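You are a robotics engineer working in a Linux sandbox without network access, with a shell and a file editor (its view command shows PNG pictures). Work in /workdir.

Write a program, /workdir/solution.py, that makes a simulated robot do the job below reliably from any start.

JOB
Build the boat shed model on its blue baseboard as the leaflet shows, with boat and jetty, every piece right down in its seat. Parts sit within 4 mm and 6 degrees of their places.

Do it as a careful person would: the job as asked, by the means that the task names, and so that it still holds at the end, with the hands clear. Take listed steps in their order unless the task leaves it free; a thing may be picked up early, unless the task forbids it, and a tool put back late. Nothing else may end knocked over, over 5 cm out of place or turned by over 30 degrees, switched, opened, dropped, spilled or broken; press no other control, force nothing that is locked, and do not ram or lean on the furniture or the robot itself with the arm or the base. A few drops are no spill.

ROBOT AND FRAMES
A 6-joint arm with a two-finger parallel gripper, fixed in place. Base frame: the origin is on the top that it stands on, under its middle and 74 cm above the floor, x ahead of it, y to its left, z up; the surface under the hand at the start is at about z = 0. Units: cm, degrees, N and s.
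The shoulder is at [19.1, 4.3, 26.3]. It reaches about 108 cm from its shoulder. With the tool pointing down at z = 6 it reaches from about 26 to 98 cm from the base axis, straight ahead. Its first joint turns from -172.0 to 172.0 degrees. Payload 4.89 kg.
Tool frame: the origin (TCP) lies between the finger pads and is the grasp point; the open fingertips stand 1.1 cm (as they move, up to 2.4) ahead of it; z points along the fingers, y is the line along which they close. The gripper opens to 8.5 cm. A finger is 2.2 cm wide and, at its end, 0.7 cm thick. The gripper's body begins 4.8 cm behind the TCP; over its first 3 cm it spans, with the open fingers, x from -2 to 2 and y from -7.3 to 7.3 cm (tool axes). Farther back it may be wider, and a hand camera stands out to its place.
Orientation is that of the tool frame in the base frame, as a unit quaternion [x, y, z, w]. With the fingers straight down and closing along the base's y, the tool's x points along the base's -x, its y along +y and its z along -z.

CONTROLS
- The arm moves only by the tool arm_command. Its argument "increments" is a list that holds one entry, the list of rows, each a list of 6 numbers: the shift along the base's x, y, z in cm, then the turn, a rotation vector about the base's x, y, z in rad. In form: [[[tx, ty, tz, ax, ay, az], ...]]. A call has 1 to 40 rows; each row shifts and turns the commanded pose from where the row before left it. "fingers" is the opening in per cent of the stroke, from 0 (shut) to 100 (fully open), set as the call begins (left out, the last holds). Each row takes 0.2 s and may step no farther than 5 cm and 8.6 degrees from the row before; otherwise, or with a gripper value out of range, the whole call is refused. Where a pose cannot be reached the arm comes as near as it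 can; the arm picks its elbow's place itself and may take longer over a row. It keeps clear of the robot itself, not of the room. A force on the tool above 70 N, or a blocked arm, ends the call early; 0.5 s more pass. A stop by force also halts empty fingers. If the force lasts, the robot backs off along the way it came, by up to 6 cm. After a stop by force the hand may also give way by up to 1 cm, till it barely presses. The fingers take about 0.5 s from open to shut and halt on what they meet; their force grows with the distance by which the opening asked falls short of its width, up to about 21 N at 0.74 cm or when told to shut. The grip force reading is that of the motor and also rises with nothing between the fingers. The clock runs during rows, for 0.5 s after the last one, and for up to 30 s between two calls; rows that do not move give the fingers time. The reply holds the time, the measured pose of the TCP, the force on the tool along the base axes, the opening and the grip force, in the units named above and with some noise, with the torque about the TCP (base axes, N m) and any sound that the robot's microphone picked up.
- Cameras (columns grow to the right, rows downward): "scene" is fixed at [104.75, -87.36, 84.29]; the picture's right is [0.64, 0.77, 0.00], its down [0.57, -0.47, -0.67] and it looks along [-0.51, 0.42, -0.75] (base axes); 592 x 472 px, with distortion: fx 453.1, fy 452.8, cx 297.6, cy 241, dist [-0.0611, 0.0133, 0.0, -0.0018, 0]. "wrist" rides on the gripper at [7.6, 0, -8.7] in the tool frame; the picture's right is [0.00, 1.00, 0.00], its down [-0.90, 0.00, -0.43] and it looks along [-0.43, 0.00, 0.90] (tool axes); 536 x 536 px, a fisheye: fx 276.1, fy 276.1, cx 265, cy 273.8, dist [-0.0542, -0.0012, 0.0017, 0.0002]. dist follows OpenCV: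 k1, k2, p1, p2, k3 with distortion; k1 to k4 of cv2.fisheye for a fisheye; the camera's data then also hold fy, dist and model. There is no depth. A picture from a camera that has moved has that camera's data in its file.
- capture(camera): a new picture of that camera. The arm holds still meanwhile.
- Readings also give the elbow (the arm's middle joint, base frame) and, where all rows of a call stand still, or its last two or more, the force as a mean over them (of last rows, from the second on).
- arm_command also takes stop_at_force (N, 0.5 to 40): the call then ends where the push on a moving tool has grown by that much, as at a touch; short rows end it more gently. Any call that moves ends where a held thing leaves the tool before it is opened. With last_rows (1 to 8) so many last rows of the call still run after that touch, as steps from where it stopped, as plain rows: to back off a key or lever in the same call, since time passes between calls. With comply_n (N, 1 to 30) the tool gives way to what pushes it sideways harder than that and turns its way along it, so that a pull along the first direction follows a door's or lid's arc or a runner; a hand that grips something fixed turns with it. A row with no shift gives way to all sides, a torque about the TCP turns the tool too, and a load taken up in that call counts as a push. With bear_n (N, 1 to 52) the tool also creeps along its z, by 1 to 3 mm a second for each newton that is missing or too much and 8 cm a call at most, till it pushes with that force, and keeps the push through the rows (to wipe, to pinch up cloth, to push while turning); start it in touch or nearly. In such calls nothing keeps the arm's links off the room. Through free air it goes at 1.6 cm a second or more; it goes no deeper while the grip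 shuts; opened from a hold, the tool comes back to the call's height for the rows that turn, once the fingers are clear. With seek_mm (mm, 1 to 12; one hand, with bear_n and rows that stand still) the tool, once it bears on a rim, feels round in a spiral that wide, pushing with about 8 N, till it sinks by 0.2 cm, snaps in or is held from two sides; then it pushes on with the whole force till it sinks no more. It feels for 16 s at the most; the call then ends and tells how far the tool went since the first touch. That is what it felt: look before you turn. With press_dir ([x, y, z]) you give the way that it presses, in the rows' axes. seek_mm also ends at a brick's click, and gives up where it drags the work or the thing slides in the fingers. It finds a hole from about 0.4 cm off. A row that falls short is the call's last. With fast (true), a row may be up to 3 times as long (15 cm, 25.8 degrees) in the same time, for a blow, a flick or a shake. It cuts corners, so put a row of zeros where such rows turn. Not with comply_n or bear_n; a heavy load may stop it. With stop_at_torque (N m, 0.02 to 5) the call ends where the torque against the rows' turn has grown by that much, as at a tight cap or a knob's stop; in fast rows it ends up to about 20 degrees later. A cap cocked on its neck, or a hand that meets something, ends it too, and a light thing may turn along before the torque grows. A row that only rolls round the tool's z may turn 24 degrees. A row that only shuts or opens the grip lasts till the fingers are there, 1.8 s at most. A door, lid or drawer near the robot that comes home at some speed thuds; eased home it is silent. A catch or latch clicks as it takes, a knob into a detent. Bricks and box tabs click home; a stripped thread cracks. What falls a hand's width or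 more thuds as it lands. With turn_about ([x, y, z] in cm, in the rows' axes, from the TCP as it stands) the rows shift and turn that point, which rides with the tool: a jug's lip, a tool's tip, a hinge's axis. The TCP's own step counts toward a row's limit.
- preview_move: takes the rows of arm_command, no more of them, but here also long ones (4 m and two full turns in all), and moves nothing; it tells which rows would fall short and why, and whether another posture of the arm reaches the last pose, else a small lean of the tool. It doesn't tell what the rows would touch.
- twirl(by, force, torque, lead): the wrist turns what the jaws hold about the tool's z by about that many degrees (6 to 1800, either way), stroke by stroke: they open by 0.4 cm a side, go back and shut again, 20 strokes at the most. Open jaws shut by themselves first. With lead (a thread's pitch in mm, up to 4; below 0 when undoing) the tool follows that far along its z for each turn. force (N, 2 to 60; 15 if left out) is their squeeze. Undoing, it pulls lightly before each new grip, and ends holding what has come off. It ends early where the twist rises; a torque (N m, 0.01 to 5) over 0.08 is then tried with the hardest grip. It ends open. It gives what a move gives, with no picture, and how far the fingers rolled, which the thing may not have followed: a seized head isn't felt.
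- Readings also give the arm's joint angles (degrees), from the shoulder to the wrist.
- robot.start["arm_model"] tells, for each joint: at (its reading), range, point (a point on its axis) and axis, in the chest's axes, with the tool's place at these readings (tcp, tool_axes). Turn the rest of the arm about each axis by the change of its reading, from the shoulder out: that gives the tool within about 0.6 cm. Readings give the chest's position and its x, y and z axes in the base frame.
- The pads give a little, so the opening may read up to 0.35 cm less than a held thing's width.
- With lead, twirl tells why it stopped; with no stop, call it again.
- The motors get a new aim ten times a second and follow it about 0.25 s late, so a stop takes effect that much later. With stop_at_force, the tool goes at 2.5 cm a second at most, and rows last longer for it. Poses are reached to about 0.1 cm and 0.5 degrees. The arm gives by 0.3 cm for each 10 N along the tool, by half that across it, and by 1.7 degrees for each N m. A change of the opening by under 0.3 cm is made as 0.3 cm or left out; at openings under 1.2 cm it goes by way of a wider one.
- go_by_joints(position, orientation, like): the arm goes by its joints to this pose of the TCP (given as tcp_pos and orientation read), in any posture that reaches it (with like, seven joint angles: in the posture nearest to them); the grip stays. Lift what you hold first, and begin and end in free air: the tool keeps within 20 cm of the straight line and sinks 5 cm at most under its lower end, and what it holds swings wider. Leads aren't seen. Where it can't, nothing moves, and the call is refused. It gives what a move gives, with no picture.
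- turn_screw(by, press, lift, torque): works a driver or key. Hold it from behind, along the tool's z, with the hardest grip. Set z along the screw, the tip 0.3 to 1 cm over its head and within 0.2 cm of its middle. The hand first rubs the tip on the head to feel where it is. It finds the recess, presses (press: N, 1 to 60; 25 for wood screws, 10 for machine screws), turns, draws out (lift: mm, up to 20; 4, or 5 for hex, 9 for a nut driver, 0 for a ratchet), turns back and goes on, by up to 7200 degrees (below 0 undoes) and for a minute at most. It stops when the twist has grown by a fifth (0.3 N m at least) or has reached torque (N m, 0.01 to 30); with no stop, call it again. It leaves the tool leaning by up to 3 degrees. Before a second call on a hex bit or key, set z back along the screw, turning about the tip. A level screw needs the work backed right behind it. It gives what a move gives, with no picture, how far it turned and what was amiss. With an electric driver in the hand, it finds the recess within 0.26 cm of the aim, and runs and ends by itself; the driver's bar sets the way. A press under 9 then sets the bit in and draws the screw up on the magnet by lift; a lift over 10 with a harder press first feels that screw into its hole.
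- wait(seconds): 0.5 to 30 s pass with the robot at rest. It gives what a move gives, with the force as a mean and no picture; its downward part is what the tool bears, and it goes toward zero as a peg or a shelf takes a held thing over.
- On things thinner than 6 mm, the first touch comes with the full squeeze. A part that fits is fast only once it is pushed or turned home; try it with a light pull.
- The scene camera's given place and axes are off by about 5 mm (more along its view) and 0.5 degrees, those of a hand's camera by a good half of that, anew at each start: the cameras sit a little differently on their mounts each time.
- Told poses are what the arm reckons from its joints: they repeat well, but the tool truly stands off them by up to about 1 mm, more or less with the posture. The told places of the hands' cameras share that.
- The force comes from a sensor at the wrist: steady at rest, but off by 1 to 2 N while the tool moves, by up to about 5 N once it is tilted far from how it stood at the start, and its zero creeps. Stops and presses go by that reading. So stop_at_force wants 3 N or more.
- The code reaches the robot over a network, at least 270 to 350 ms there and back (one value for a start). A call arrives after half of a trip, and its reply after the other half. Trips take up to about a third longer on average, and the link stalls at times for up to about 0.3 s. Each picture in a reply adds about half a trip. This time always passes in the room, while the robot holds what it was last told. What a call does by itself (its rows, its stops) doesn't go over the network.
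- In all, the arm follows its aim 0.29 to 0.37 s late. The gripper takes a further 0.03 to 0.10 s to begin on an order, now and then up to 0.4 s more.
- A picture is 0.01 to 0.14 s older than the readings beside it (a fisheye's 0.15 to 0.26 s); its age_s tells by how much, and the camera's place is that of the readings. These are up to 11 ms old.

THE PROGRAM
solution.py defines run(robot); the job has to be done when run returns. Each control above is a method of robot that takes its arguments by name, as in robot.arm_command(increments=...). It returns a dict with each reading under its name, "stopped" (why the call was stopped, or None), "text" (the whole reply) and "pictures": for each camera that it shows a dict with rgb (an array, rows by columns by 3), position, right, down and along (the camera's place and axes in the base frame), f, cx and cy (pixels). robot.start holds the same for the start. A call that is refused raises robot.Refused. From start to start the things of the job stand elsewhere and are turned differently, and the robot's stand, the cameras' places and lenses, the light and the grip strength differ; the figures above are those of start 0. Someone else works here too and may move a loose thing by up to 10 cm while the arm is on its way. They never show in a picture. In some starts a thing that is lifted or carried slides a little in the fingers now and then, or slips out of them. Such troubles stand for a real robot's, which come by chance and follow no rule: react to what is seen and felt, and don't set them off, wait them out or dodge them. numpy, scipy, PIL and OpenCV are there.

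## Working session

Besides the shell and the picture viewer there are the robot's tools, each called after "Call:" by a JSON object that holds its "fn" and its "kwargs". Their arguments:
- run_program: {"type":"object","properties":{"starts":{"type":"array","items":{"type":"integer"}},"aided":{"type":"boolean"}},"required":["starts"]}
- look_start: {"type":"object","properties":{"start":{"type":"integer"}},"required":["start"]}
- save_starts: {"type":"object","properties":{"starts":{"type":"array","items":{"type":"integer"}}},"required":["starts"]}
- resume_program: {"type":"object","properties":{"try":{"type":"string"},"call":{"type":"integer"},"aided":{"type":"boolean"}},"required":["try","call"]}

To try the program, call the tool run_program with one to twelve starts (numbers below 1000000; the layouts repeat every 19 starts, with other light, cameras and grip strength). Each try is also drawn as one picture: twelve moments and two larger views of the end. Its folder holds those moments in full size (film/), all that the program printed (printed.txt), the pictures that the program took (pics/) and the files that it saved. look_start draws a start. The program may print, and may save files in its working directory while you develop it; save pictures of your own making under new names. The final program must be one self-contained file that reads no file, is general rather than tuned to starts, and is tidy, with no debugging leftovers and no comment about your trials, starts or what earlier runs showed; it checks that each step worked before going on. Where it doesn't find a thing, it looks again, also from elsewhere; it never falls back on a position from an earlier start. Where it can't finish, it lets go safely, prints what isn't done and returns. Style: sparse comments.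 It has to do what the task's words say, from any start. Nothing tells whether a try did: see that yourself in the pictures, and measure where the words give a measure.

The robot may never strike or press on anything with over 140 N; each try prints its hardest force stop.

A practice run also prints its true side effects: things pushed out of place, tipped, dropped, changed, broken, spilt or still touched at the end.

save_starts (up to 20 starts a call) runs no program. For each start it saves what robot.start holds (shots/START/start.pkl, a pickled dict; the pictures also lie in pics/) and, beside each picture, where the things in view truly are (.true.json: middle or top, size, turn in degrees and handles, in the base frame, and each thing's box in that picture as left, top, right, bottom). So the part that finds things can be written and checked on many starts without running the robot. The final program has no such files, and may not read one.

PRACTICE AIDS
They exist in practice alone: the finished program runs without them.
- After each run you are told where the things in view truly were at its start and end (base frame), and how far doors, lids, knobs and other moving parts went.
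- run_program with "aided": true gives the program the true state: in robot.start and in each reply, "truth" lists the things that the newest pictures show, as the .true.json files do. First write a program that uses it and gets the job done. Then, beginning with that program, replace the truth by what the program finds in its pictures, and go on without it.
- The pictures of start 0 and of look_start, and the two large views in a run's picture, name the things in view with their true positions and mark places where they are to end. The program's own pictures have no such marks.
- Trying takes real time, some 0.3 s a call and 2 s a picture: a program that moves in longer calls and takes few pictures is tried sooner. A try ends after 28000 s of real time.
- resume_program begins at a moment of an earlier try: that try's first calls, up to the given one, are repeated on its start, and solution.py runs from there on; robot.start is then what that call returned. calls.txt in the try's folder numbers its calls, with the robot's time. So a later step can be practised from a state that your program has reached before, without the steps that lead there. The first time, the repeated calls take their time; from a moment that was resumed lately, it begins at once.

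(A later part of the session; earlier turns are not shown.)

```bash
cd /workdir && sed -n 520,740p src/f_job.py; cat src/e_kit.py
```

```text
    def release(self):
        arm, part = self.arm, self.held
        self.bodies()
        arm.grip(self.width + 0.9)
        self.held = None
        arm.slide((self.clear_of(part, arm.aim) - arm.aim)[:3, 3], 0.6, rest=2)

    def places(self, seat):
        """Poses on the bare table in which the hand can leave its part, the best for a new grip first."""
        part, room = self.held, self.room()
        kind, found = part.kind, []
        for (rank, stance), (x, y) in itertools.product(kind.stances, self.table.spots):
            if len(found) > 15 or found and found[0][1] < rank:
                break
            for yaw in range(0, 360, 30):
                pose = at(x, y, 0, yaw) @ stance
                outline, tool = apply(pose, kind.shape.skin), shifted(pose @ inv(self.hold), EZ * 0.5)
                if self.opening(room, tool, self.width) and self.table.bare(outline) and not room.height(outline, 4).any():
                    onward = next(self.plans(Part(kind, pose), seat), None)
                    found.append(((onward.cost if onward else 99) + abs(self.arm.posture(tool)[2]) / 200, rank, pose))
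        log('places', [(round(c, 1), r) for c, r, _ in found])  #D
        return [pose for _, _, pose in sorted(found, key=lambda f: f[0])]

    def set_down(self, seat):
        """Leaves the held part on the table, as near to upright as the grip allows."""
        arm, part = self.arm, self.held
        places = self.places(seat)
        place = places[self.travel(*[shifted(p @ inv(self.hold), EZ * 3) for p in places[:8]])]
        self.measure_hold([self.hold])
        self.checked(arm.go(shifted(place @ inv(self.hold), EZ * 1.0), 0.5, stop_at_force=5))
        touched = arm.slide(-EZ * 2.2, 0.07, stop_at_force=4)
        self.check_grip()
        log('staged', inv(place) @ arm.pose @ self.hold, place, touched, arm.force)  #D
        if not touched:
            self.table.spots = [s for s in self.table.spots if np.linalg.norm(s - place[:2, 3]) > 3]
            raise Failed(f"there is no firm place to set the {part.kind.name} down")
        self.release()
        part.pose = place

    # -------- seating

    def over(self, seat, height):
        return self.board @ at(z=height) @ seat @ inv(self.hold)

    def left(self, seat, hold):
        """How far the held part's key points are above their places in the seat."""
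        keys = self.held.kind.keys
        log('   left', (apply(inv(self.board) @ self.arm.pose @ hold, keys) - apply(seat, keys)).ravel(), self.arm.force)  #D
        return (apply(inv(self.board) @ self.arm.pose @ hold, keys) - apply(seat, keys))[:, 2]

    def observe(self):
        self.check_grip()
        view = self.arm.look()
        self.check_hold(view)
        if not self.check_board(view):
            self.board_in_doubt = True
            raise Failed("the baseboard is not where it was")
        return view

    def notch_shift(self, view, seat):
        """Where to aim a purlin: at the notches as the trusses stand, and a little up the roof, which guides it in."""
        notch, shifts = seat[:3, 3] + EZ, []
        for part in [p for p in self.seated() if p.kind is roof_truss]:
            fit = Fit([view], TRUSS, self.board @ part.seat, (0.1, 0.1, 0.01, 0.5, 0.01, 0.6), self.surroundings(part))
            point = np.r_[part.seat[0, 3], notch[1:]]
            if fit.count > 60 and fit.score > 0.6:
                shifts.append(apply(inv(self.board) @ fit.pose @ inv(part.seat), point) - point)
        log('   notches', *shifts)  #D
        return np.mean(shifts or [np.zeros(3)], 0)[:2] + (0, 0.12 * np.sign(RIDGE - notch[1]))

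    def lower(self, seat, short, aside):
        """One try at putting the held part home; tells whether it went in."""
        arm, kind = self.arm, self.held.kind
        view = self.observe()
        aim = (at(*self.notch_shift(view, seat)) @ seat if kind is roof_purlin else seat) @ at(*aside)
        arm.trim(self.over(aim, kind.entry + 0.25), apply(self.hold, kind.keys), 0.05)
        arm.slide(-EZ * (self.left(seat, self.hold).mean() - (short or -0.8)), 0.06, stop_at_force=6)
        left = self.left(seat, self.hold).mean()
        if short + 0.15 < left < kind.entry - 0.3:
            arm.slide(-EZ * (left - (short or -0.8)), 0.06, stop_at_force=9)
        felt = self.left(seat, self.hold)
        self.observe()
        left = self.left(seat, self.hold)
        if max(felt.max(), left.max()) < short + 0.25 or self.left(seat, self.gripped).max() < short + 0.15:
            return True
        log('NOT IN')  #D
        self.checked(arm.slide(EZ * (kind.entry + 0.5 - left.min()), 0.3))

    def insert(self, step):
        arm, part = self.arm, self.held
        kind, seat = STEPS[step]
        targets = list(self.targets(self.room(), kind, self.hold, self.width, seat))
        if not targets:
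            return self.set_down(seat)
        seat, short = min(targets, key=lambda t: t[1] + abs(arm.posture(self.over(t[0], 0))[2]) / 2000)
        log('insert', step, short)  #D
        self.travel(self.over(seat, max(self.built_height() - 3 - seat[2, 3], kind.entry) + 1.8))
        self.observe()
        self.checked(arm.go(raised(self.over(seat, 0), arm.pose[2, 3])))
        self.checked(arm.go(self.over(seat, kind.entry + 0.5), 0.4, stop_at_force=5))
        for aside in TRIES @ kind.probes:
            if self.lower(seat, short, aside):
                break
        else:
            self.model_in_doubt = True
            raise Failed(f"the {kind.name} would not go into its seat")
        self.release()
        part.step, part.seat = step, seat
        view = arm.look()
        seen = self.check_board(view) and self.sits(part, [view], (0.05, 0.05, 0.5, 0.3, 1, 0.5))
        # A purlin can hang on a notch at the end that this view does not show.
        self.model_in_doubt = not seen or kind is roof_purlin

    def sits(self, part, views, sigma):
        """Whether the views show the part right down in its seat, as far as they show it."""
        seat, shape, others = self.board @ part.seat, part.kind.shape, self.surroundings(part)
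        fit = max(Fit(views, shape, seat, (0.08, 0.08, 0.04, 0.4, 0.3, 0.5), others),
                  Fit(views, shape, seat, sigma, others, np.multiply(sigma, 1.6)), key=lambda f: f.evidence)
        off = np.linalg.norm(apply(fit.pose, part.kind.keys) - apply(seat, part.kind.keys), axis=1).max()
        log('  sits', part.kind.name, inv(seat) @ fit.pose, fit.score, fit.count, off)  #D
        return fit.count < 40 or fit.score > 0.45 and off < 0.35

    def covered(self, part):
        pts = apply(part.pose, part.kind.core)
        return (self.room(part).height(pts) > pts[:, 2].max() + 0.6).mean() > 0.15

    def inspect(self):
        """Checks, from four sides, the seated parts that are not built over."""
        views = self.look_around(self.board[:3, 3], self.built_height() + 9)
        if not any([self.check_board(view) for view in views]):
            self.board_in_doubt = True
            raise Failed("the baseboard is not where it was")
        for part in sorted(self.seated(), key=lambda p: -p.step):
            if not self.covered(part) and not self.sits(part, views, (0.3, 0.3, 0.5, 1.5, 1.5, 1.5)):
                self.lose(part, "is not down in its seat")
        self.model_in_doubt = False

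    def advance(self):
        """Does the next thing that the job needs."""
        self.check_grip()
        if self.board_in_doubt:
            return self.regain_board()
        if self.held and self.model_in_doubt:
            return self.set_down(STEPS[self.steps_left()[0]][1])
        if self.missing:
            return self.regain(self.missing[-1])
        if self.model_in_doubt:
            return self.inspect()
        step = self.steps_left()[0]
        kind, seat = STEPS[step]
        if self.held:
            return self.insert(step) if self.direct else self.set_down(seat)
        if not self.loose(kind):
            self.survey(fallen=True)
        if not self.loose(kind):
            raise NotFound(f"no {kind.name} was found")
        parts = sorted(self.loose(kind), key=lambda p: (tilt_of(p.pose) < 2, np.linalg.norm(p.middle - self.board[:3, 3])))
        for part in parts:
            plan = self.plan(part, seat)
            if plan:
                self.direct = plan.direct
                return self.pick(part, plan)
        self.rake(parts[0])

    def build(self):
        self.calibrate()
        self.survey(fallen=False)
        fewest, moves = len(STEPS), 0
        while self.steps_left() or self.model_in_doubt:
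            moves += 1
            if moves > 30:
                raise Failed("the work does not get on")
            try:
                self.advance()
            except Failed as failure:
                log('TROUBLE', failure)  #D
                self.setbacks += 1
                if self.setbacks > 10:
                    raise
                self.rise()
            if len(self.steps_left()) < fewest:
                fewest, moves, self.setbacks = len(self.steps_left()), 0, 0

    def withdraw(self):
        """Puts down whatever the hand still holds and leaves the work clear."""
        arm = self.arm
        arm.aim = arm.pose
        self.rise()
        with contextlib.suppress(Failed):
            if self.held:
                self.set_down(STEPS[self.steps_left()[0]][1])
        if self.held:
            arm.slide(-EZ * (arm.pose[2, 3] - 2), 0.3, stop_at_force=3)
            self.release()
        self.rise()
        with contextlib.suppress(Failed):
            self.travel(self.home, self.vantage(arm.pose[:3, 3], 40, 0), gap=8.5)


def run(robot):
    builder = Builder(robot)
    try:
        builder.build()
    except (Failed, NotFound, robot.Refused) as failure:
        print(f"Stopped: {failure}.")
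    builder.withdraw()
    left = collections.Counter(STEPS[k][0].name for k in builder.steps_left())
    if left:
        print("Not in place:", ", ".join(f"{name} ({n})" for name, n in left.items()))
    elif builder.model_in_doubt:
        print("All parts are placed, but the finished model could not be checked.")
    else:
        print("The boat shed is built.")


# ---------------------------------------------------------------- kinds of parts, their grips and the leaflet's steps
# A colour is a range of each of the three channels of View.tint; colours can be added up.

BLUE = (-0.08, 0.02), (0.16, 0.28), (0.0, 0.75)
PINE = (0.24, 0.33), (-0.26, -0.08), (-0.8, 0.6)
TAN = (0.32, 0.43), (-0.45, -0.14), (-1.2, 0.6)
RED = (0.6, 1.3), (-0.15, 0.12), (-2.3, -0.1)
WHITE = (0.12, 0.2), (0.0, 0.14), (0.1, 1.1)
TEAK = (0.37, 0.62), (-0.3, 0.0), (-1.2, 0.35)
BARE_TEAK = (0.31, 0.38), (-0.08, 0.07), (-0.8, 0.1)
WALNUT = (0.26, 0.48), (-0.25, 0.06), (-2.1, 0.1)
GREEN = (-0.04, 0.04), (-0.05, 0.06), (-0.6, 0.4)
GROUND = (-0.08, 0.06), (-0.06, 0.28), (-0.7, 0.75)
BOARD_MARKS = [(BLUE, np.array([(0, 0, 3)] + [(x, y, 3) for x in (-13.5, -7, 7, 13.5) for y in (-9.3, -5, 0, 5, 9.3)]))]
LEAFLET_MARKS = [(WHITE, np.array([(0.5, y, 1.2) for y in (0, -19, -12, -6, 6, 12, 19)])),
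                 (GREEN, np.array([(-2, y, 0) for y in range(-24, 25, 6)] + [(2, -24, 0), (2, 24, 0)]))]


class Grip:
    """A tool pose in a part's frame. A firm grip is good for seating the part, any other only for carrying it."""

    def __init__(self, tool, span, cost, firm=False):
        self.tool, self.cost, self.firm = tool, cost, firm
        self.axis, self.centre, self.width = span


def top_grip(centre, past, width, cost, flip, pitch=0.0, roll=0.0, skew=0.0, firm=True):
    tool = at(*centre) @ turned(EX, roll) @ turned(EY, pitch) @ upright((0, 0, 0), flip + skew)
    cost += abs(pitch) / 15 + abs(roll) / 3 + abs(skew) / 2
    grip = Grip(backed(tool, tip_ahead(width) - past), (EY, centre, width), cost, firm and not (roll or skew))
    grip.desc = (centre, flip, pitch, roll, skew)  #D
    return grip


def plain_grips(width, *places):
    return [top_grip((x, 0, z), 0, width, cost + (0.4 if x * (90 - flip) < 0 else 0), flip, pitch)
            for x, z, cost in places for flip in (0, 180) for pitch in (0, -12, 12)]


def boat_grips():
    for x, flip, pitch, roll, skew in itertools.product(
            (-0.9, -2.2, 0.3, -3.4), (0, 180), range(-40, 41, 5), (0, -6, 6, -12, 12), (0, -8, 8)):
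        low = 0.5 + 1.1 * np.sin(np.radians(abs(pitch))) + 2.2 * np.sin(np.radians(abs(roll)))
        past = (1.7 - low) / np.cos(np.radians(pitch))
        yield top_grip((x, 0, 1.7), past, 3.8, abs(x + 0.9) / 3, flip, pitch, roll, skew, x > -3 and abs(pitch) <= 15)


def jetty_grips():
    for x, flip, pitch, roll, skew in itertools.product(
            (0, -1.8, 1.8, -3.6, 3.6, -5.2, 5.2, -6.2, 6.2), (0, 180), range(-48, 49, 6), range(-45, 46, 5), (0, -8, 8)):
        past = 1.0 + min(0.6, 1.4 * np.sin(np.radians(abs(roll))))
        yield top_grip((x, 0, 3.4), past, 3.2, abs(x) / 3, flip, pitch, roll, skew, abs(x) < 2 and abs(pitch) <= 15)


def spread_out(pts, most):
    chosen = [pts[np.linalg.norm(pts[:, :2], axis=1).argmin()]]
    away = np.linalg.norm(pts - chosen[0], axis=1)
    while len(chosen) < most and away.max() > 0.8:
        chosen.append(pts[away.argmax()])
        away = np.minimum(away, np.linalg.norm(pts - chosen[-1], axis=1))
    return np.array(chosen)


class Kind:
    """A kind of part.

    levels: heights at which it is sought by colour; foot, rack: how it is stored.
    grips: ways to take it upright; spans: (axis, centre, width) of faces to take it by in any stance.
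    ups: its axes that point upward in a stance, grouped by how many new grips it takes to right it from there.
    keys: points that guide it into its seat; entry: how deep it goes in; probes: shifts to try where it does not.
    """

    def __init__(self, name, shape, colour, levels, grips, spans, ups, keys, entry, foot=0.0, rack=None, period=180,
                 probes=((0.14, 0), (0, 0.14))):
        self.name, self.shape, self.colour = name, shape, colour
        shape.colour = None if shape is BOAT else colour
        self.grips, self.spans = sorted(grips, key=lambda g: g.cost), spans
        self.keys, self.entry = np.array([(-keys, 0, 0), (keys, 0, 0)], float), entry
        self.foot, self.period, self.probes = foot, period, probes
        self.turns = [at(yaw=yaw) for yaw in range(0, 360, period)]
        self.rack = rack and Shape([box(-rack[0], rack[0], -rack[1], rack[1], -foot, rack[2] - foot)], creases=False)
        self.inside, self.core = self._filled(levels, 24), self._filled(np.arange(0.25, shape.hi[2], 0.25), 60)
        self.stances = [(rank, self._standing(up)) for rank, group in enumerate([[EZ]] + ups) for up in group]

    def _filled(self, levels, most):
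        xy = grid_over((np.floor(self.shape.lo[:2]), self.shape.hi[:2]), 0.25).reshape(-1, 2)
        pts = np.c_[np.tile(xy, (len(levels), 1)), np.repeat(levels, len(xy))]
        return spread_out(pts[self.shape.depth(pts) > 0.19], most)

    def _standing(self, up):
        turn = swing(up, EZ)
        return shifted(turn, -np.r_[apply(turn, self.shape.middle)[:2], apply(turn, self.shape.corners)[:, 2].min()])

    def stance(self, up):
        return max(self.stances, key=lambda stance: stance[1][2, :3] @ up)

    def lookalikes(self):
        """Turns that leave the rough outline much as it is, without those that leave the part just as it is."""
        length, found = np.eye(3)[self.shape.size.argmax()], []
        for rot, roll in itertools.product(Rotation.create_group("O").as_matrix(), (0, 30, 60)):
            turn = about(self.core.mean(0), turned(length, roll) @ frame(rot))
            if ((self.shape.depth(apply(turn, self.core)) > -0.45).mean() > 0.75
                    and all(apart(turn @ same, other)[1] > 5 for same in self.turns for other in found)):
                found.append(turn)
        return found

    @functools.lru_cache(maxsize=8)
    def odd_grips(self, up):
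        """Grips for the part with this direction upward; the cheapest let the hand set it down nearest to upright."""
        up, grips = unit(np.array(up)), []
        for span, pitch, flip in itertools.product(self.spans, (0, -15, 15, -30, 30, -45, 45), (0, 180)):
            axis, centre, width = span
            if abs(axis @ up) > 0.8:
                continue
            top = unit(up - axis * (axis @ up))
            aim = frame(np.c_[np.cross(axis, top), axis, top]) @ turned(EY, pitch) @ upright((0, 0, 0), flip)
            rank, stance = next(((r, s) for r, s in self.stances if not too_flat(s @ aim)), (9, None))
            if rank > self.stance(up)[0]:
                continue
            corner = -1.1 * np.clip(3 * top @ aim[:3, 0], -1, 1)
            hand, tip = hand_skin(min(8.5, width + 0.7)), tip_ahead(width)
            pad = grid_over(((-1.05, tip - 3.5), (1.1, tip)), 0.1).reshape(-1, 2)
            for depth in (0.9, 0.65, 0.45, 0.3, 0.15, 0.05, -0.25, -0.5):
                tool = at(*(centre - top * depth)) @ aim @ at(-corner, 0, -tip)
                away = unit(stance[2, :3] - axis * (axis @ stance[2, :3]))
                tool = shifted(tool, away * max(0, 0.3 - apply(stance @ tool, hand_skin(width))[:, 2].min()))
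                area = 0.01 * min((self.shape.depth(apply(tool, np.insert(pad, 1, y, 1))) > 0).sum()
                                  for y in (0.1 - width / 2, width / 2 - 0.1))
                if area > 0.1 and all(self.shape.depth(apply(backed(tool, d), hand)).max() < -0.1 for d in (0, 2)):
                    lever = np.linalg.norm(centre - self.core.mean(0))
                    grips.append(Grip(tool, span, 20 + 8 * rank + 0.6 / area + lever / 8))
                    grips[-1].desc = (axis, centre, pitch, flip, depth, round(area, 2), rank)  #D
        return sorted(grips, key=lambda g: g.cost)


def spans(axis, width, xs, zs):
    return [(axis, np.array([x, 0, z]), width) for x in xs for z in zs]


def wall_kind(name, shape):
    corners = np.array([-1, 1]) * (shape.hi[0] - 0.45)
    return Kind(name, shape, RED, (2.6, 8.0), plain_grips(0.6, (0, 6.0, 0), (-1.5, 6.0, 1), (1.5, 6.0, 1)),
                spans(EY, 0.6, (-2.8, 0, 2.8), (7.4,)) + spans(EZ, 7.2, corners, (4.8,)), [[EX, -EX], [EY, -EY]],
                3, 1.2, 0.5, (6.5, 2.8, 1.5))


SOCKET_DEPTH = 2.0
BEAM_LEVEL = 9.5 - SOCKET_DEPTH
TRUSS_LEVEL = BEAM_LEVEL + 1.2
RIDGE = 2.5
BAR_UPS = [[EX, -EX], [EY, -EY, -EZ]]
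BAR_PLACES = (-7.5, -5, -2.5, 2.5, 5, 7.5)

jetty = Kind("jetty", JETTY, TEAK + BARE_TEAK, (3.5,), jetty_grips(),
             spans(EY, 3.2, (-3, 0, 3), (3.4,)) + spans(EZ, 0.8, (-2, 0, 2), (3.4,)), BAR_UPS, 5, 2.0)
rowing_boat = Kind("boat", BOAT, WHITE, (2.0,), boat_grips(),
                   spans(EY, 3.7, (-2.2, -1, 0), (1.2,)) + spans(EZ, 2.3, (-2.2, 0), (1.15,)),
                   [[EX], [EY, -EY, -EZ]], 2.5, 0.7, period=360)
door_wall, window_wall = wall_kind("door wall", DOOR_WALL), wall_kind("window wall", WINDOW_WALL)
post = Kind("post", POST, PINE, (2.6, 4.6, 6.6, 9.1), plain_grips(1.4, (0, 7.2, 0), (0, 8.5, 1)),
            [span for axis in (EX, EY) for span in spans(axis, 1.4, (0,), (1.5, 3.2, 4.9, 6.6, 8.3))],
            [[EX, -EX, EY, -EY]], 0.7, SOCKET_DEPTH, 0.4, (2.8, 2.8, 1.8), period=90)
beam = Kind("beam", BEAM, TAN, (0.9,), plain_grips(1.8, *[(x, 0.25, abs(x) / 3) for x in (0, -2, 2, -4, 4)]),
            spans(EY, 1.8, BAR_PLACES, (0.6,)) + spans(EZ, 1.2, BAR_PLACES, (0.6,)), BAR_UPS, 10, 2.1)
roof_truss = Kind("truss", TRUSS, PINE, (0.9, 2.4, 3.9, 5.4),
                  plain_grips(1.4, (0, 3.4, 0), (0, 4.2, 0.3), (0, 4.9, 1.2), (-2.3, 3.6, 1.5), (2.3, 3.6, 1.5)),
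                  spans(EY, 1.4, (-5.5, 0, 5.5), (0.9, 2.2)) + spans(EX, 7.9, (0,), (4.05, 4.2, 4.35)), [[EY, -EY]],
                  6, 0.9, 0.4, (9.8, 3.0, 0.8))
roof_purlin = Kind("purlin", PURLIN, WALNUT, (1.5,),
                   plain_grips(1.2, *[(x, 0.35, abs(x) / 3) for x in (-2.6, 2.6, -4, 4, -5.5, 5.5, -7, 7)]),
                   spans(EY, 1.2, BAR_PLACES, (0.95,)) + spans(EZ, 1.9, BAR_PLACES, (0.95,)), BAR_UPS, 10, 1.8,
                   probes=((0, 0.08), (0.14, 0)))
BOAT_MARKS = [(TAN, np.array([(x, y, 1.9) for x in (-3.4, 0.5) for y in (-0.8, 0, 0.8)])),
              (GROUND, np.array([(x, y, 0) for x in (-5, 0, 5) for y in (-4.5, 4.5)]))]

# Seats in the baseboard's frame, in the leaflet's order.
STEPS = ([(jetty, at(6.2, -7.4, -2.0)), (rowing_boat, at(3.43, 2.5, 0)), (door_wall, at(-10, 2.5, -1.2, 90))]
         + [(window_wall, at(x, 8.5, -1.2)) for x in (-5, 5)]
         + [(post, at(x, y, -SOCKET_DEPTH)) for x, y in SOCKETS]
         + [(beam, at(0, y, BEAM_LEVEL)) for y in (8.5, -3.5)]
         + [(roof_truss, at(x, RIDGE, TRUSS_LEVEL, 90)) for x in (-10, 0, 10)]
         + [(roof_purlin, at(0, RIDGE + y, TRUSS_LEVEL + z)) for y, z in ((4.6, 2.6), (-4.6, 2.6), (0, 5.4))])
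KINDS = [roof_truss, beam, roof_purlin, door_wall, window_wall, post, jetty, rowing_boat]
```

```bash
cd /workdir && cat src/d_arm.py; cat exp/e9.py exp/dbg.py; cat lg.sh
```

```text
# ---------------------------------------------------------------- the arm

def upright(pos, yaw):
    """Tool pose with the fingers straight down and the camera's side toward the given heading."""
    return frame(spin(EZ * np.radians(yaw)) @ np.diag([1.0, -1.0, -1.0]), pos)


def leaning(pos, toward, lean, yaw):
    """The same, with the fingertips swung toward a level direction."""
    return frame(spin(np.cross(toward, EZ) * np.radians(lean)) @ upright(pos, yaw)[:3, :3], pos)


def backed(tool, by):
    return tool @ at(z=-by)


def too_flat(tool):
    return tool[2, 2] > -0.52


class Arm:
    FOLDED = 162.0
    GIRTH = np.repeat([4.7, 5.2, 6.35, 6.35], 8)

    def __init__(self, robot):
        self.robot = robot
        self.mount = np.eye(4)
        model = robot.start["arm_model"]
        pts, side = np.array(model["point"]), np.array(model["axis"][1])
        flat = pts - np.outer(pts @ side, side)
        self.shoulder = pts[0] + robot.start["chest position"]
        self.upper, self.fore = np.linalg.norm(flat[3] - flat[1]), np.linalg.norm(flat[4] - flat[3])
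        self.sideways = (pts[5] - pts[0]) @ side
        self.wrist = abs((pts[6] - pts[5]) @ np.array(model["axis"][5]))
        self.length = (np.array(model["tcp"]) - pts[5]) @ np.array(model["axis"][6])
        self.read(robot.start)
        self.aim = self.pose

    def read(self, reply):
        self.pose = frame(Rotation.from_quat(reply["orientation"]).as_matrix(), reply["tcp_pos"])
        self.gap = reply["finger_gap"]
        self.force = np.array(reply["force"], float)
        self.last = reply  #D
        return reply["stopped"]

    def outward(self, pos):
        return unit((pos - self.shoulder) * (1, 1, 0))

    def _wrist(self, pose):
        """The first joint's angle, and the places of the last two wrist joints and the forearm's end."""
        top = pose[:3, 3] - self.length * pose[:3, 2] - self.shoulder
        first = np.arctan2(top[1], top[0]) - np.arcsin(min(1.0, self.sideways / np.hypot(*top[:2])))
        side = np.array([-np.sin(first), np.cos(first), 0])
        knee = top - self.wrist * unit(np.cross(pose[:3, 2], side))
        return first, top, knee, knee - self.sideways * side

    def posture(self, pose):
        """First joint, elbow bend and last joint for a tool pose; the bend is 0 when out of reach."""
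        first, top, knee, end = self._wrist(pose)
        a, b = self.upper, self.fore
        bend = np.arccos(np.clip((end @ end - a * a - b * b) / (2 * a * b), -1, 1))
        last = np.arctan2(np.cross(knee - top, pose[:3, 0]) @ pose[:3, 2], (knee - top) @ pose[:3, 0])
        return np.degrees([first, bend, last])

    def reaches(self, pose, bend=9.0):
        _, elbow, last = self.posture(pose)
        return bend < elbow < self.FOLDED and abs(last) < 172

    def drawn_in(self, pose, bend=9.0):
        out = self.outward(pose[:3, 3])
        for _ in range(300):
            elbow = self.posture(pose)[1]
            if bend < elbow < self.FOLDED:
                break
            pose = shifted(pose, out * (0.2 if elbow > 90 else -0.2))
        return pose

    def links(self, pose):
        """Points along the axes of the wrist's housings and the near end of the forearm; GIRTH holds their radii."""
        _, top, knee, end = self._wrist(pose)
        bones = ((top + 8 * pose[:3, 2], top), (top, knee - 2 * unit(top - knee)),
                 (knee, end - 2 * unit(knee - end)), (end, 0.75 * end))
        return self.shoulder + np.vstack([np.linspace(a, b, 8) for a, b in bones])

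    def _split(self, pose):
        """The tool's lean as a rotation vector, its heading unwrapped for the last joint, and that joint's angle."""
        axis = np.cross(-EZ, pose[:3, 2])
        lean = unit(axis) * np.arctan2(np.linalg.norm(axis), -pose[2, 2])
        first, _, last = self.posture(pose)
        rough = first + 180 - last
        return lean, rough + wrap(heading(spin(-lean) @ pose[:3, 0]) - rough), last

    def path(self, here, goal, step=3.6, turn=7.0):
        """Poses along a straight line, bent where the elbow or the last joint would pass its range."""
        (lean0, yaw0, last0), (lean1, yaw1, last1) = self._split(here), self._split(goal)
        angle = np.hypot(yaw1 - yaw0, np.degrees(np.linalg.norm(lean1 - lean0))) * 1.1
        n = int(max(1, np.ceil(apart(here, goal)[0] / step), np.ceil(angle / turn)))
        poses = []
        for s in np.arange(1, n + 1) / n:
            rot = spin(lean0 + s * (lean1 - lean0)) @ upright((0, 0, 0), yaw0 + s * (yaw1 - yaw0))[:3, :3]
            pose = self.drawn_in(frame(rot, here[:3, 3] + s * (goal[:3, 3] - here[:3, 3])), 7)
            rough = last0 + s * (last1 - last0)
            last = rough + wrap(self.posture(pose)[2] - rough)
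            poses.append(pose @ at(yaw=np.clip(last, -173.5, 173.5) - last))
        return poses

    def allows(self, poses):
        """Whether the arm can run through the poses without meeting the robot itself."""
        poses = [self.pose] + poses[::-(len(poses) // 40 + 1)][::-1]
        rows = [np.r_[b[:3, 3] - a[:3, 3], rotvec(b @ inv(a))].tolist() for a, b in zip(poses, poses[1:])]
        text = self.robot.preview_move(increments=[rows])["text"]
        if "every row is in reach" not in text: log('preview', text[:200])  #D
        return "every row is in reach" in text

    def follow(self, poses, rest=2, gap=None, **options):
        """Runs through the poses and keeps track of the commanded one, which the arm meets to about a millimetre."""
        if gap is not None:
            options["fingers"] = float(np.clip(gap / 8.5 * 100, 0, 100))
        poses = poses + (poses or [self.aim])[-1:] * rest
        while poses:
            start, rows = self.aim, []
            while poses and len(rows) < 40:
                row = np.r_[poses[0][:3, 3] - self.aim[:3, 3], rotvec(poses[0] @ inv(self.aim))]
                parts = int(max(np.linalg.norm(row[:3]) / 4.9, np.linalg.norm(row[3:]) / 0.147)) + 1
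                row = np.r_[(row[:3] / parts).round(2), (row[3:] / parts).round(3)]
                self.aim = frame(spin(row[3:]) @ self.aim[:3, :3], self.aim[:3, 3] + row[:3])
                rows.append(row.tolist())
                poses = poses[parts == 1:]
            stopped = self.read(self.robot.arm_command(increments=[rows], **options))
            if stopped:
                way = unit(self.aim[:3, 3] - start[:3, 3])
                self.aim = shifted(self.aim, way * (way @ (self.pose - self.aim)[:3, 3]))
            far, turn = apart(self.aim, self.pose)
            if (stopped or not poses) and (far > 0.4 or turn > 2):
                log('aim reset', far, turn)  #D
                self.aim = self.pose
                stopped = stopped or "fell short"
            if stopped:
                log('stopped', stopped, self.force)  #D
                return stopped

    def go(self, goal, step=3.6, **options):
        return self.follow(self.path(self.pose, goal, step), **options)

    def slide(self, shift, step, rest=1, **options):
        """A straight shift without any turn."""
        n = max(1, int(np.ceil(np.linalg.norm(shift) / step - 1e-6)))
        return self.follow([shifted(self.aim, shift * (k + 1) / n) for k in range(n)], rest, **options)

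    def trim(self, goal, keys, within):
        """Comes to the goal anew, from different sides, until points that ride with the tool are near enough."""
        want = apply(goal, keys)
        self.go(goal, 0.5)
        for k in range(8):
            have = apply(self.pose, keys)
            miss = (want - have) * (1, 1, 0)
            if np.linalg.norm(miss, axis=1).max() < within + 0.006 * k:
                break
            turn = wrap(heading(want[1] - want[0]) - heading(have[1] - have[0]))
            goal = shifted(about(want.mean(0), at(yaw=turn / 2)) @ goal, miss.mean(0) / 2)
            self.follow([shifted(goal, apply(at(yaw=137 * k), (0.12, 0, 0.2))), goal])

    def grip(self, gap):
        self.follow([], 3, gap)

    def look(self):
        pic = self.robot.capture(camera="wrist")["pictures"]["wrist"]
        return View(pic, self.mount, [(hand_shape(round(self.gap, 1)), self.pose)])

    def look_scene(self):
        return View(self.robot.capture(camera="scene")["pictures"]["scene"])


class Room:
    """How high things stand at each place, for keeping the hand and what it holds clear of them."""
    CELL = 0.2

    def __init__(self, arm, bodies, furniture):
        self.arm = arm
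        self.furniture = [(shape, inv(pose)) for shape, pose in furniture]
        self.origin = arm.shoulder[:2] - 120
        self.map = np.zeros((1200, 1200), np.uint8)
        self.widened = {}
        self.things = cKDTree(np.vstack([-EZ] + [apply(pose, shape.skin) for shape, pose in bodies]))
        solids = [apply(pose, s) for shape, pose in bodies for s in shape.solids]
        for solid in sorted(solids, key=lambda s: s[:, 2].max()):
            outline = cv2.convexHull(np.rint((solid[:, :2] - self.origin) / self.CELL * 8).astype(np.int32))
            cv2.fillConvexPoly(self.map, outline, int(np.clip(solid[:, 2].max() * 10 + 0.5, 0, 255)), shift=3)

    def height(self, pts, margin=0.0):
        n = int(round(margin / self.CELL))
        if n not in self.widened:
            self.widened[n] = cv2.dilate(self.map, cv2.getStructuringElement(cv2.MORPH_ELLIPSE, (2 * n + 1,) * 2))
        cells = np.rint((pts[:, :2] - self.origin) / self.CELL).astype(int).clip(0, len(self.map) - 1)
        return self.widened[n][cells[:, 1], cells[:, 0]] / 10

    def off_furniture(self, pts):
        return -np.max([shape.depth(apply(back, pts)) for shape, back in self.furniture], 0)

    def clears(self, pts, margin, above=None):
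        if (pts[:, 2] - self.height(pts, margin)).min() < (margin if above is None else above):
            return False
        on_column = (np.linalg.norm(pts[:, :2] - self.arm.shoulder[:2], axis=1) < 12) & (pts[:, 2] > 7)
        return not on_column.any() and self.off_furniture(pts).min() > margin + 0.3

    def admits(self, tool, gap, margin, load=None, above=None):
        links = self.arm.links(tool)
        spaces = links[:, 2], self.things.query(links, distance_upper_bound=7)[0], self.off_furniture(links) - 1 - margin
        if (np.min(spaces, 0) < self.arm.GIRTH).any():
            return False
        if load is not None and not self.clears(apply(tool, load), margin, above):
            return False
        return self.clears(apply(tool, hand_skin(round(gap, 1))), margin, above)

    def routes(self, goal, gap, load=None):
        """Lists of poses that lead up, across and down to the goal, the roomiest and most direct first."""
        arm, start = self.arm, self.arm.pose
        still = np.zeros(3)
        sidesteps = [(still, still)]
        for far, turn in itertools.product((6, 12), (0, 30, -30, 180)):
            leave, enter = (apply(at(z=1.5, yaw=turn), arm.outward(p[:3, 3]) * far) for p in (start, goal))
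            sidesteps += [(leave, still), (still, enter), (leave, enter)]
        for margin, (leave, enter) in itertools.product((1.6, 0.6), sidesteps):
            here, there = shifted(start, leave), shifted(goal, enter)
            lead, tail = arm.path(start, here, 2)[1:], arm.path(there, goal, 2)[1:]
            if not all(self.admits(p, gap, 0.4, load) for p in lead + tail[:-1]):
                continue
            for z in max(start[2, 3], goal[2, 3]) + np.arange(0, 30, 2.0):
                top, over = (arm.drawn_in(raised(p, z)) for p in (here, there))
                across = arm.path(top, over)
                if all(self.admits(p, gap, margin, load) for p in across[:-1]):
                    up, down = arm.path(here, top, 2.5), arm.path(over, there, 2.5)
                    if all(self.admits(p, gap, 0.0, load) for p in up + down):
                        yield lead + up + across + down + tail
                        break
                    if z > 30:
                        break


class Table:
    """The bare stretches of the table top, some spots there for setting a part down, and its back edge."""
    CELL = 0.5

    def __init__(self, views, area, hub):
        grid = grid_over(area, self.CELL)
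        self.origin = area[0]
        self.space = ndimage.distance_transform_edt(colour_maps(views, GREEN, grid, [0])[0] > 0.25) * self.CELL
        merit = np.minimum(self.space, 9) - 0.2 * np.abs(np.linalg.norm(grid - hub[:2], axis=2) - 65)
        self.spots = []
        for _ in range(18):
            self.spots.append(grid.reshape(-1, 2)[merit.argmax()])
            merit[np.linalg.norm(grid - self.spots[-1], axis=2) < 6] = -np.inf
        patches, middle = ndimage.label(self.space > 1)[0], np.mean(area, 0)
        top = grid[patches == 1 + np.bincount(patches.ravel())[1:].argmax()] - middle
        extents = np.array([(top @ at(yaw=yaw)[:2, 0]).max() for yaw in range(360)]).reshape(2, 180)
        across = extents.sum(0).argmin()
        self.back = at(*middle, 0, across + 180 * extents[:, across].argmax()) @ at(extents[:, across].max())

    def bare(self, pts):
        cells = (pts[:, 1::-1] - self.origin[::-1]) / self.CELL
        return ndimage.map_coordinates(self.space, cells.T, order=0).min() > 1.5


import pickle,traceback
def near(a,p,r=4): return [t for t in a.robot.truth or [] if p.kind.name.replace('purlin','roof beam') in t['name'] and np.linalg.norm(t['centre']-p.middle)<r]
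_run=run; _init=Builder.__init__; _B=[]; _L=[]
def init(b,robot):
    _init(b,robot); _B.append(b); a=b.arm; look=a.look
    def look2():
        v=look(); _L.append((a.pose,a.gap,b.hold if b.held else None,b.board,[(p.kind.name,p.pose,p.step,p.seat,p is b.held) for p in b.parts],[m for _,m in b.racks]))
        if b.held and robot.truth:
            b.bodies()
            for t in near(a,b.held)[:1]: log('  truth-est',(t['centre']-b.held.middle)@a.pose[:3,:3],'tilt',t['tilt'],tilt_of(b.held.pose))
        return v
    a.look=look2
Builder.__init__=init
_log=log
def log(*a):
    _log(*a)
    if a[0]=='TROUBLE': print('#%d'%_calls[0],a[1])
def run(robot):
    try: _run(Counted(robot))
    except Exception as e: print('CRASH',repr(e)); log(traceback.format_exc())
    b=_B[0]; pickle.dump((_L,b.arm.mount,b.board),open('log.pkl','wb'))


import time as _time
np.set_printoptions(precision=2,suppress=True,linewidth=200)
_t0=_time.time(); _logf=open('log.txt','w'); _arm=[]
def desc(m): return '[%.2f %.2f %.2f | yaw %.1f tilt %.1f %.1f]'%(*m[:3,3],yaw_of(m),*np.degrees(m[:2,2]))
def log(*a):
    a=[('%.2f'%x if isinstance(x,(float,np.floating)) else desc(x) if isinstance(x,np.ndarray) and x.shape==(4,4) else x) for x in a]
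    print('%4.0f'%(_time.time()-_t0),'#%d'%_calls[0],*a,file=_logf,flush=True)
_calls=[0]
class Counted:
    def __init__(s,r): s.r=r; s.start=r.start; s.Refused=r.Refused; s.truth=r.start.get('truth')
    def __getattr__(s,n):
        def f(**k):
            _calls[0]+=1; o=getattr(s.r,n)(**k)
            if 'truth' in o and n=='capture': s.truth=o['truth']
            if 'leant' in o.get('text',''): log('TROUBLE','LEANT '+[l for l in o['text'].split('\n') if 'leant' in l][0])
            return o
        return f
#!/bin/bash
# compact log: lg.sh run from to
grep -a '^ *[0-9]* #' $1/log.txt | grep -av 'cand\|found\|stopped stopped in row [0-9]*: the force on the tool changed' | awk -v a=${2:-0} -v b=${3:-99999} '{n=substr($2,2)+0; if(n>=a&&n<=b){$1="";print}}' | sed 's/; the commanded.*//; s/time_s.*//' | cut -c1-${4:-130}
```

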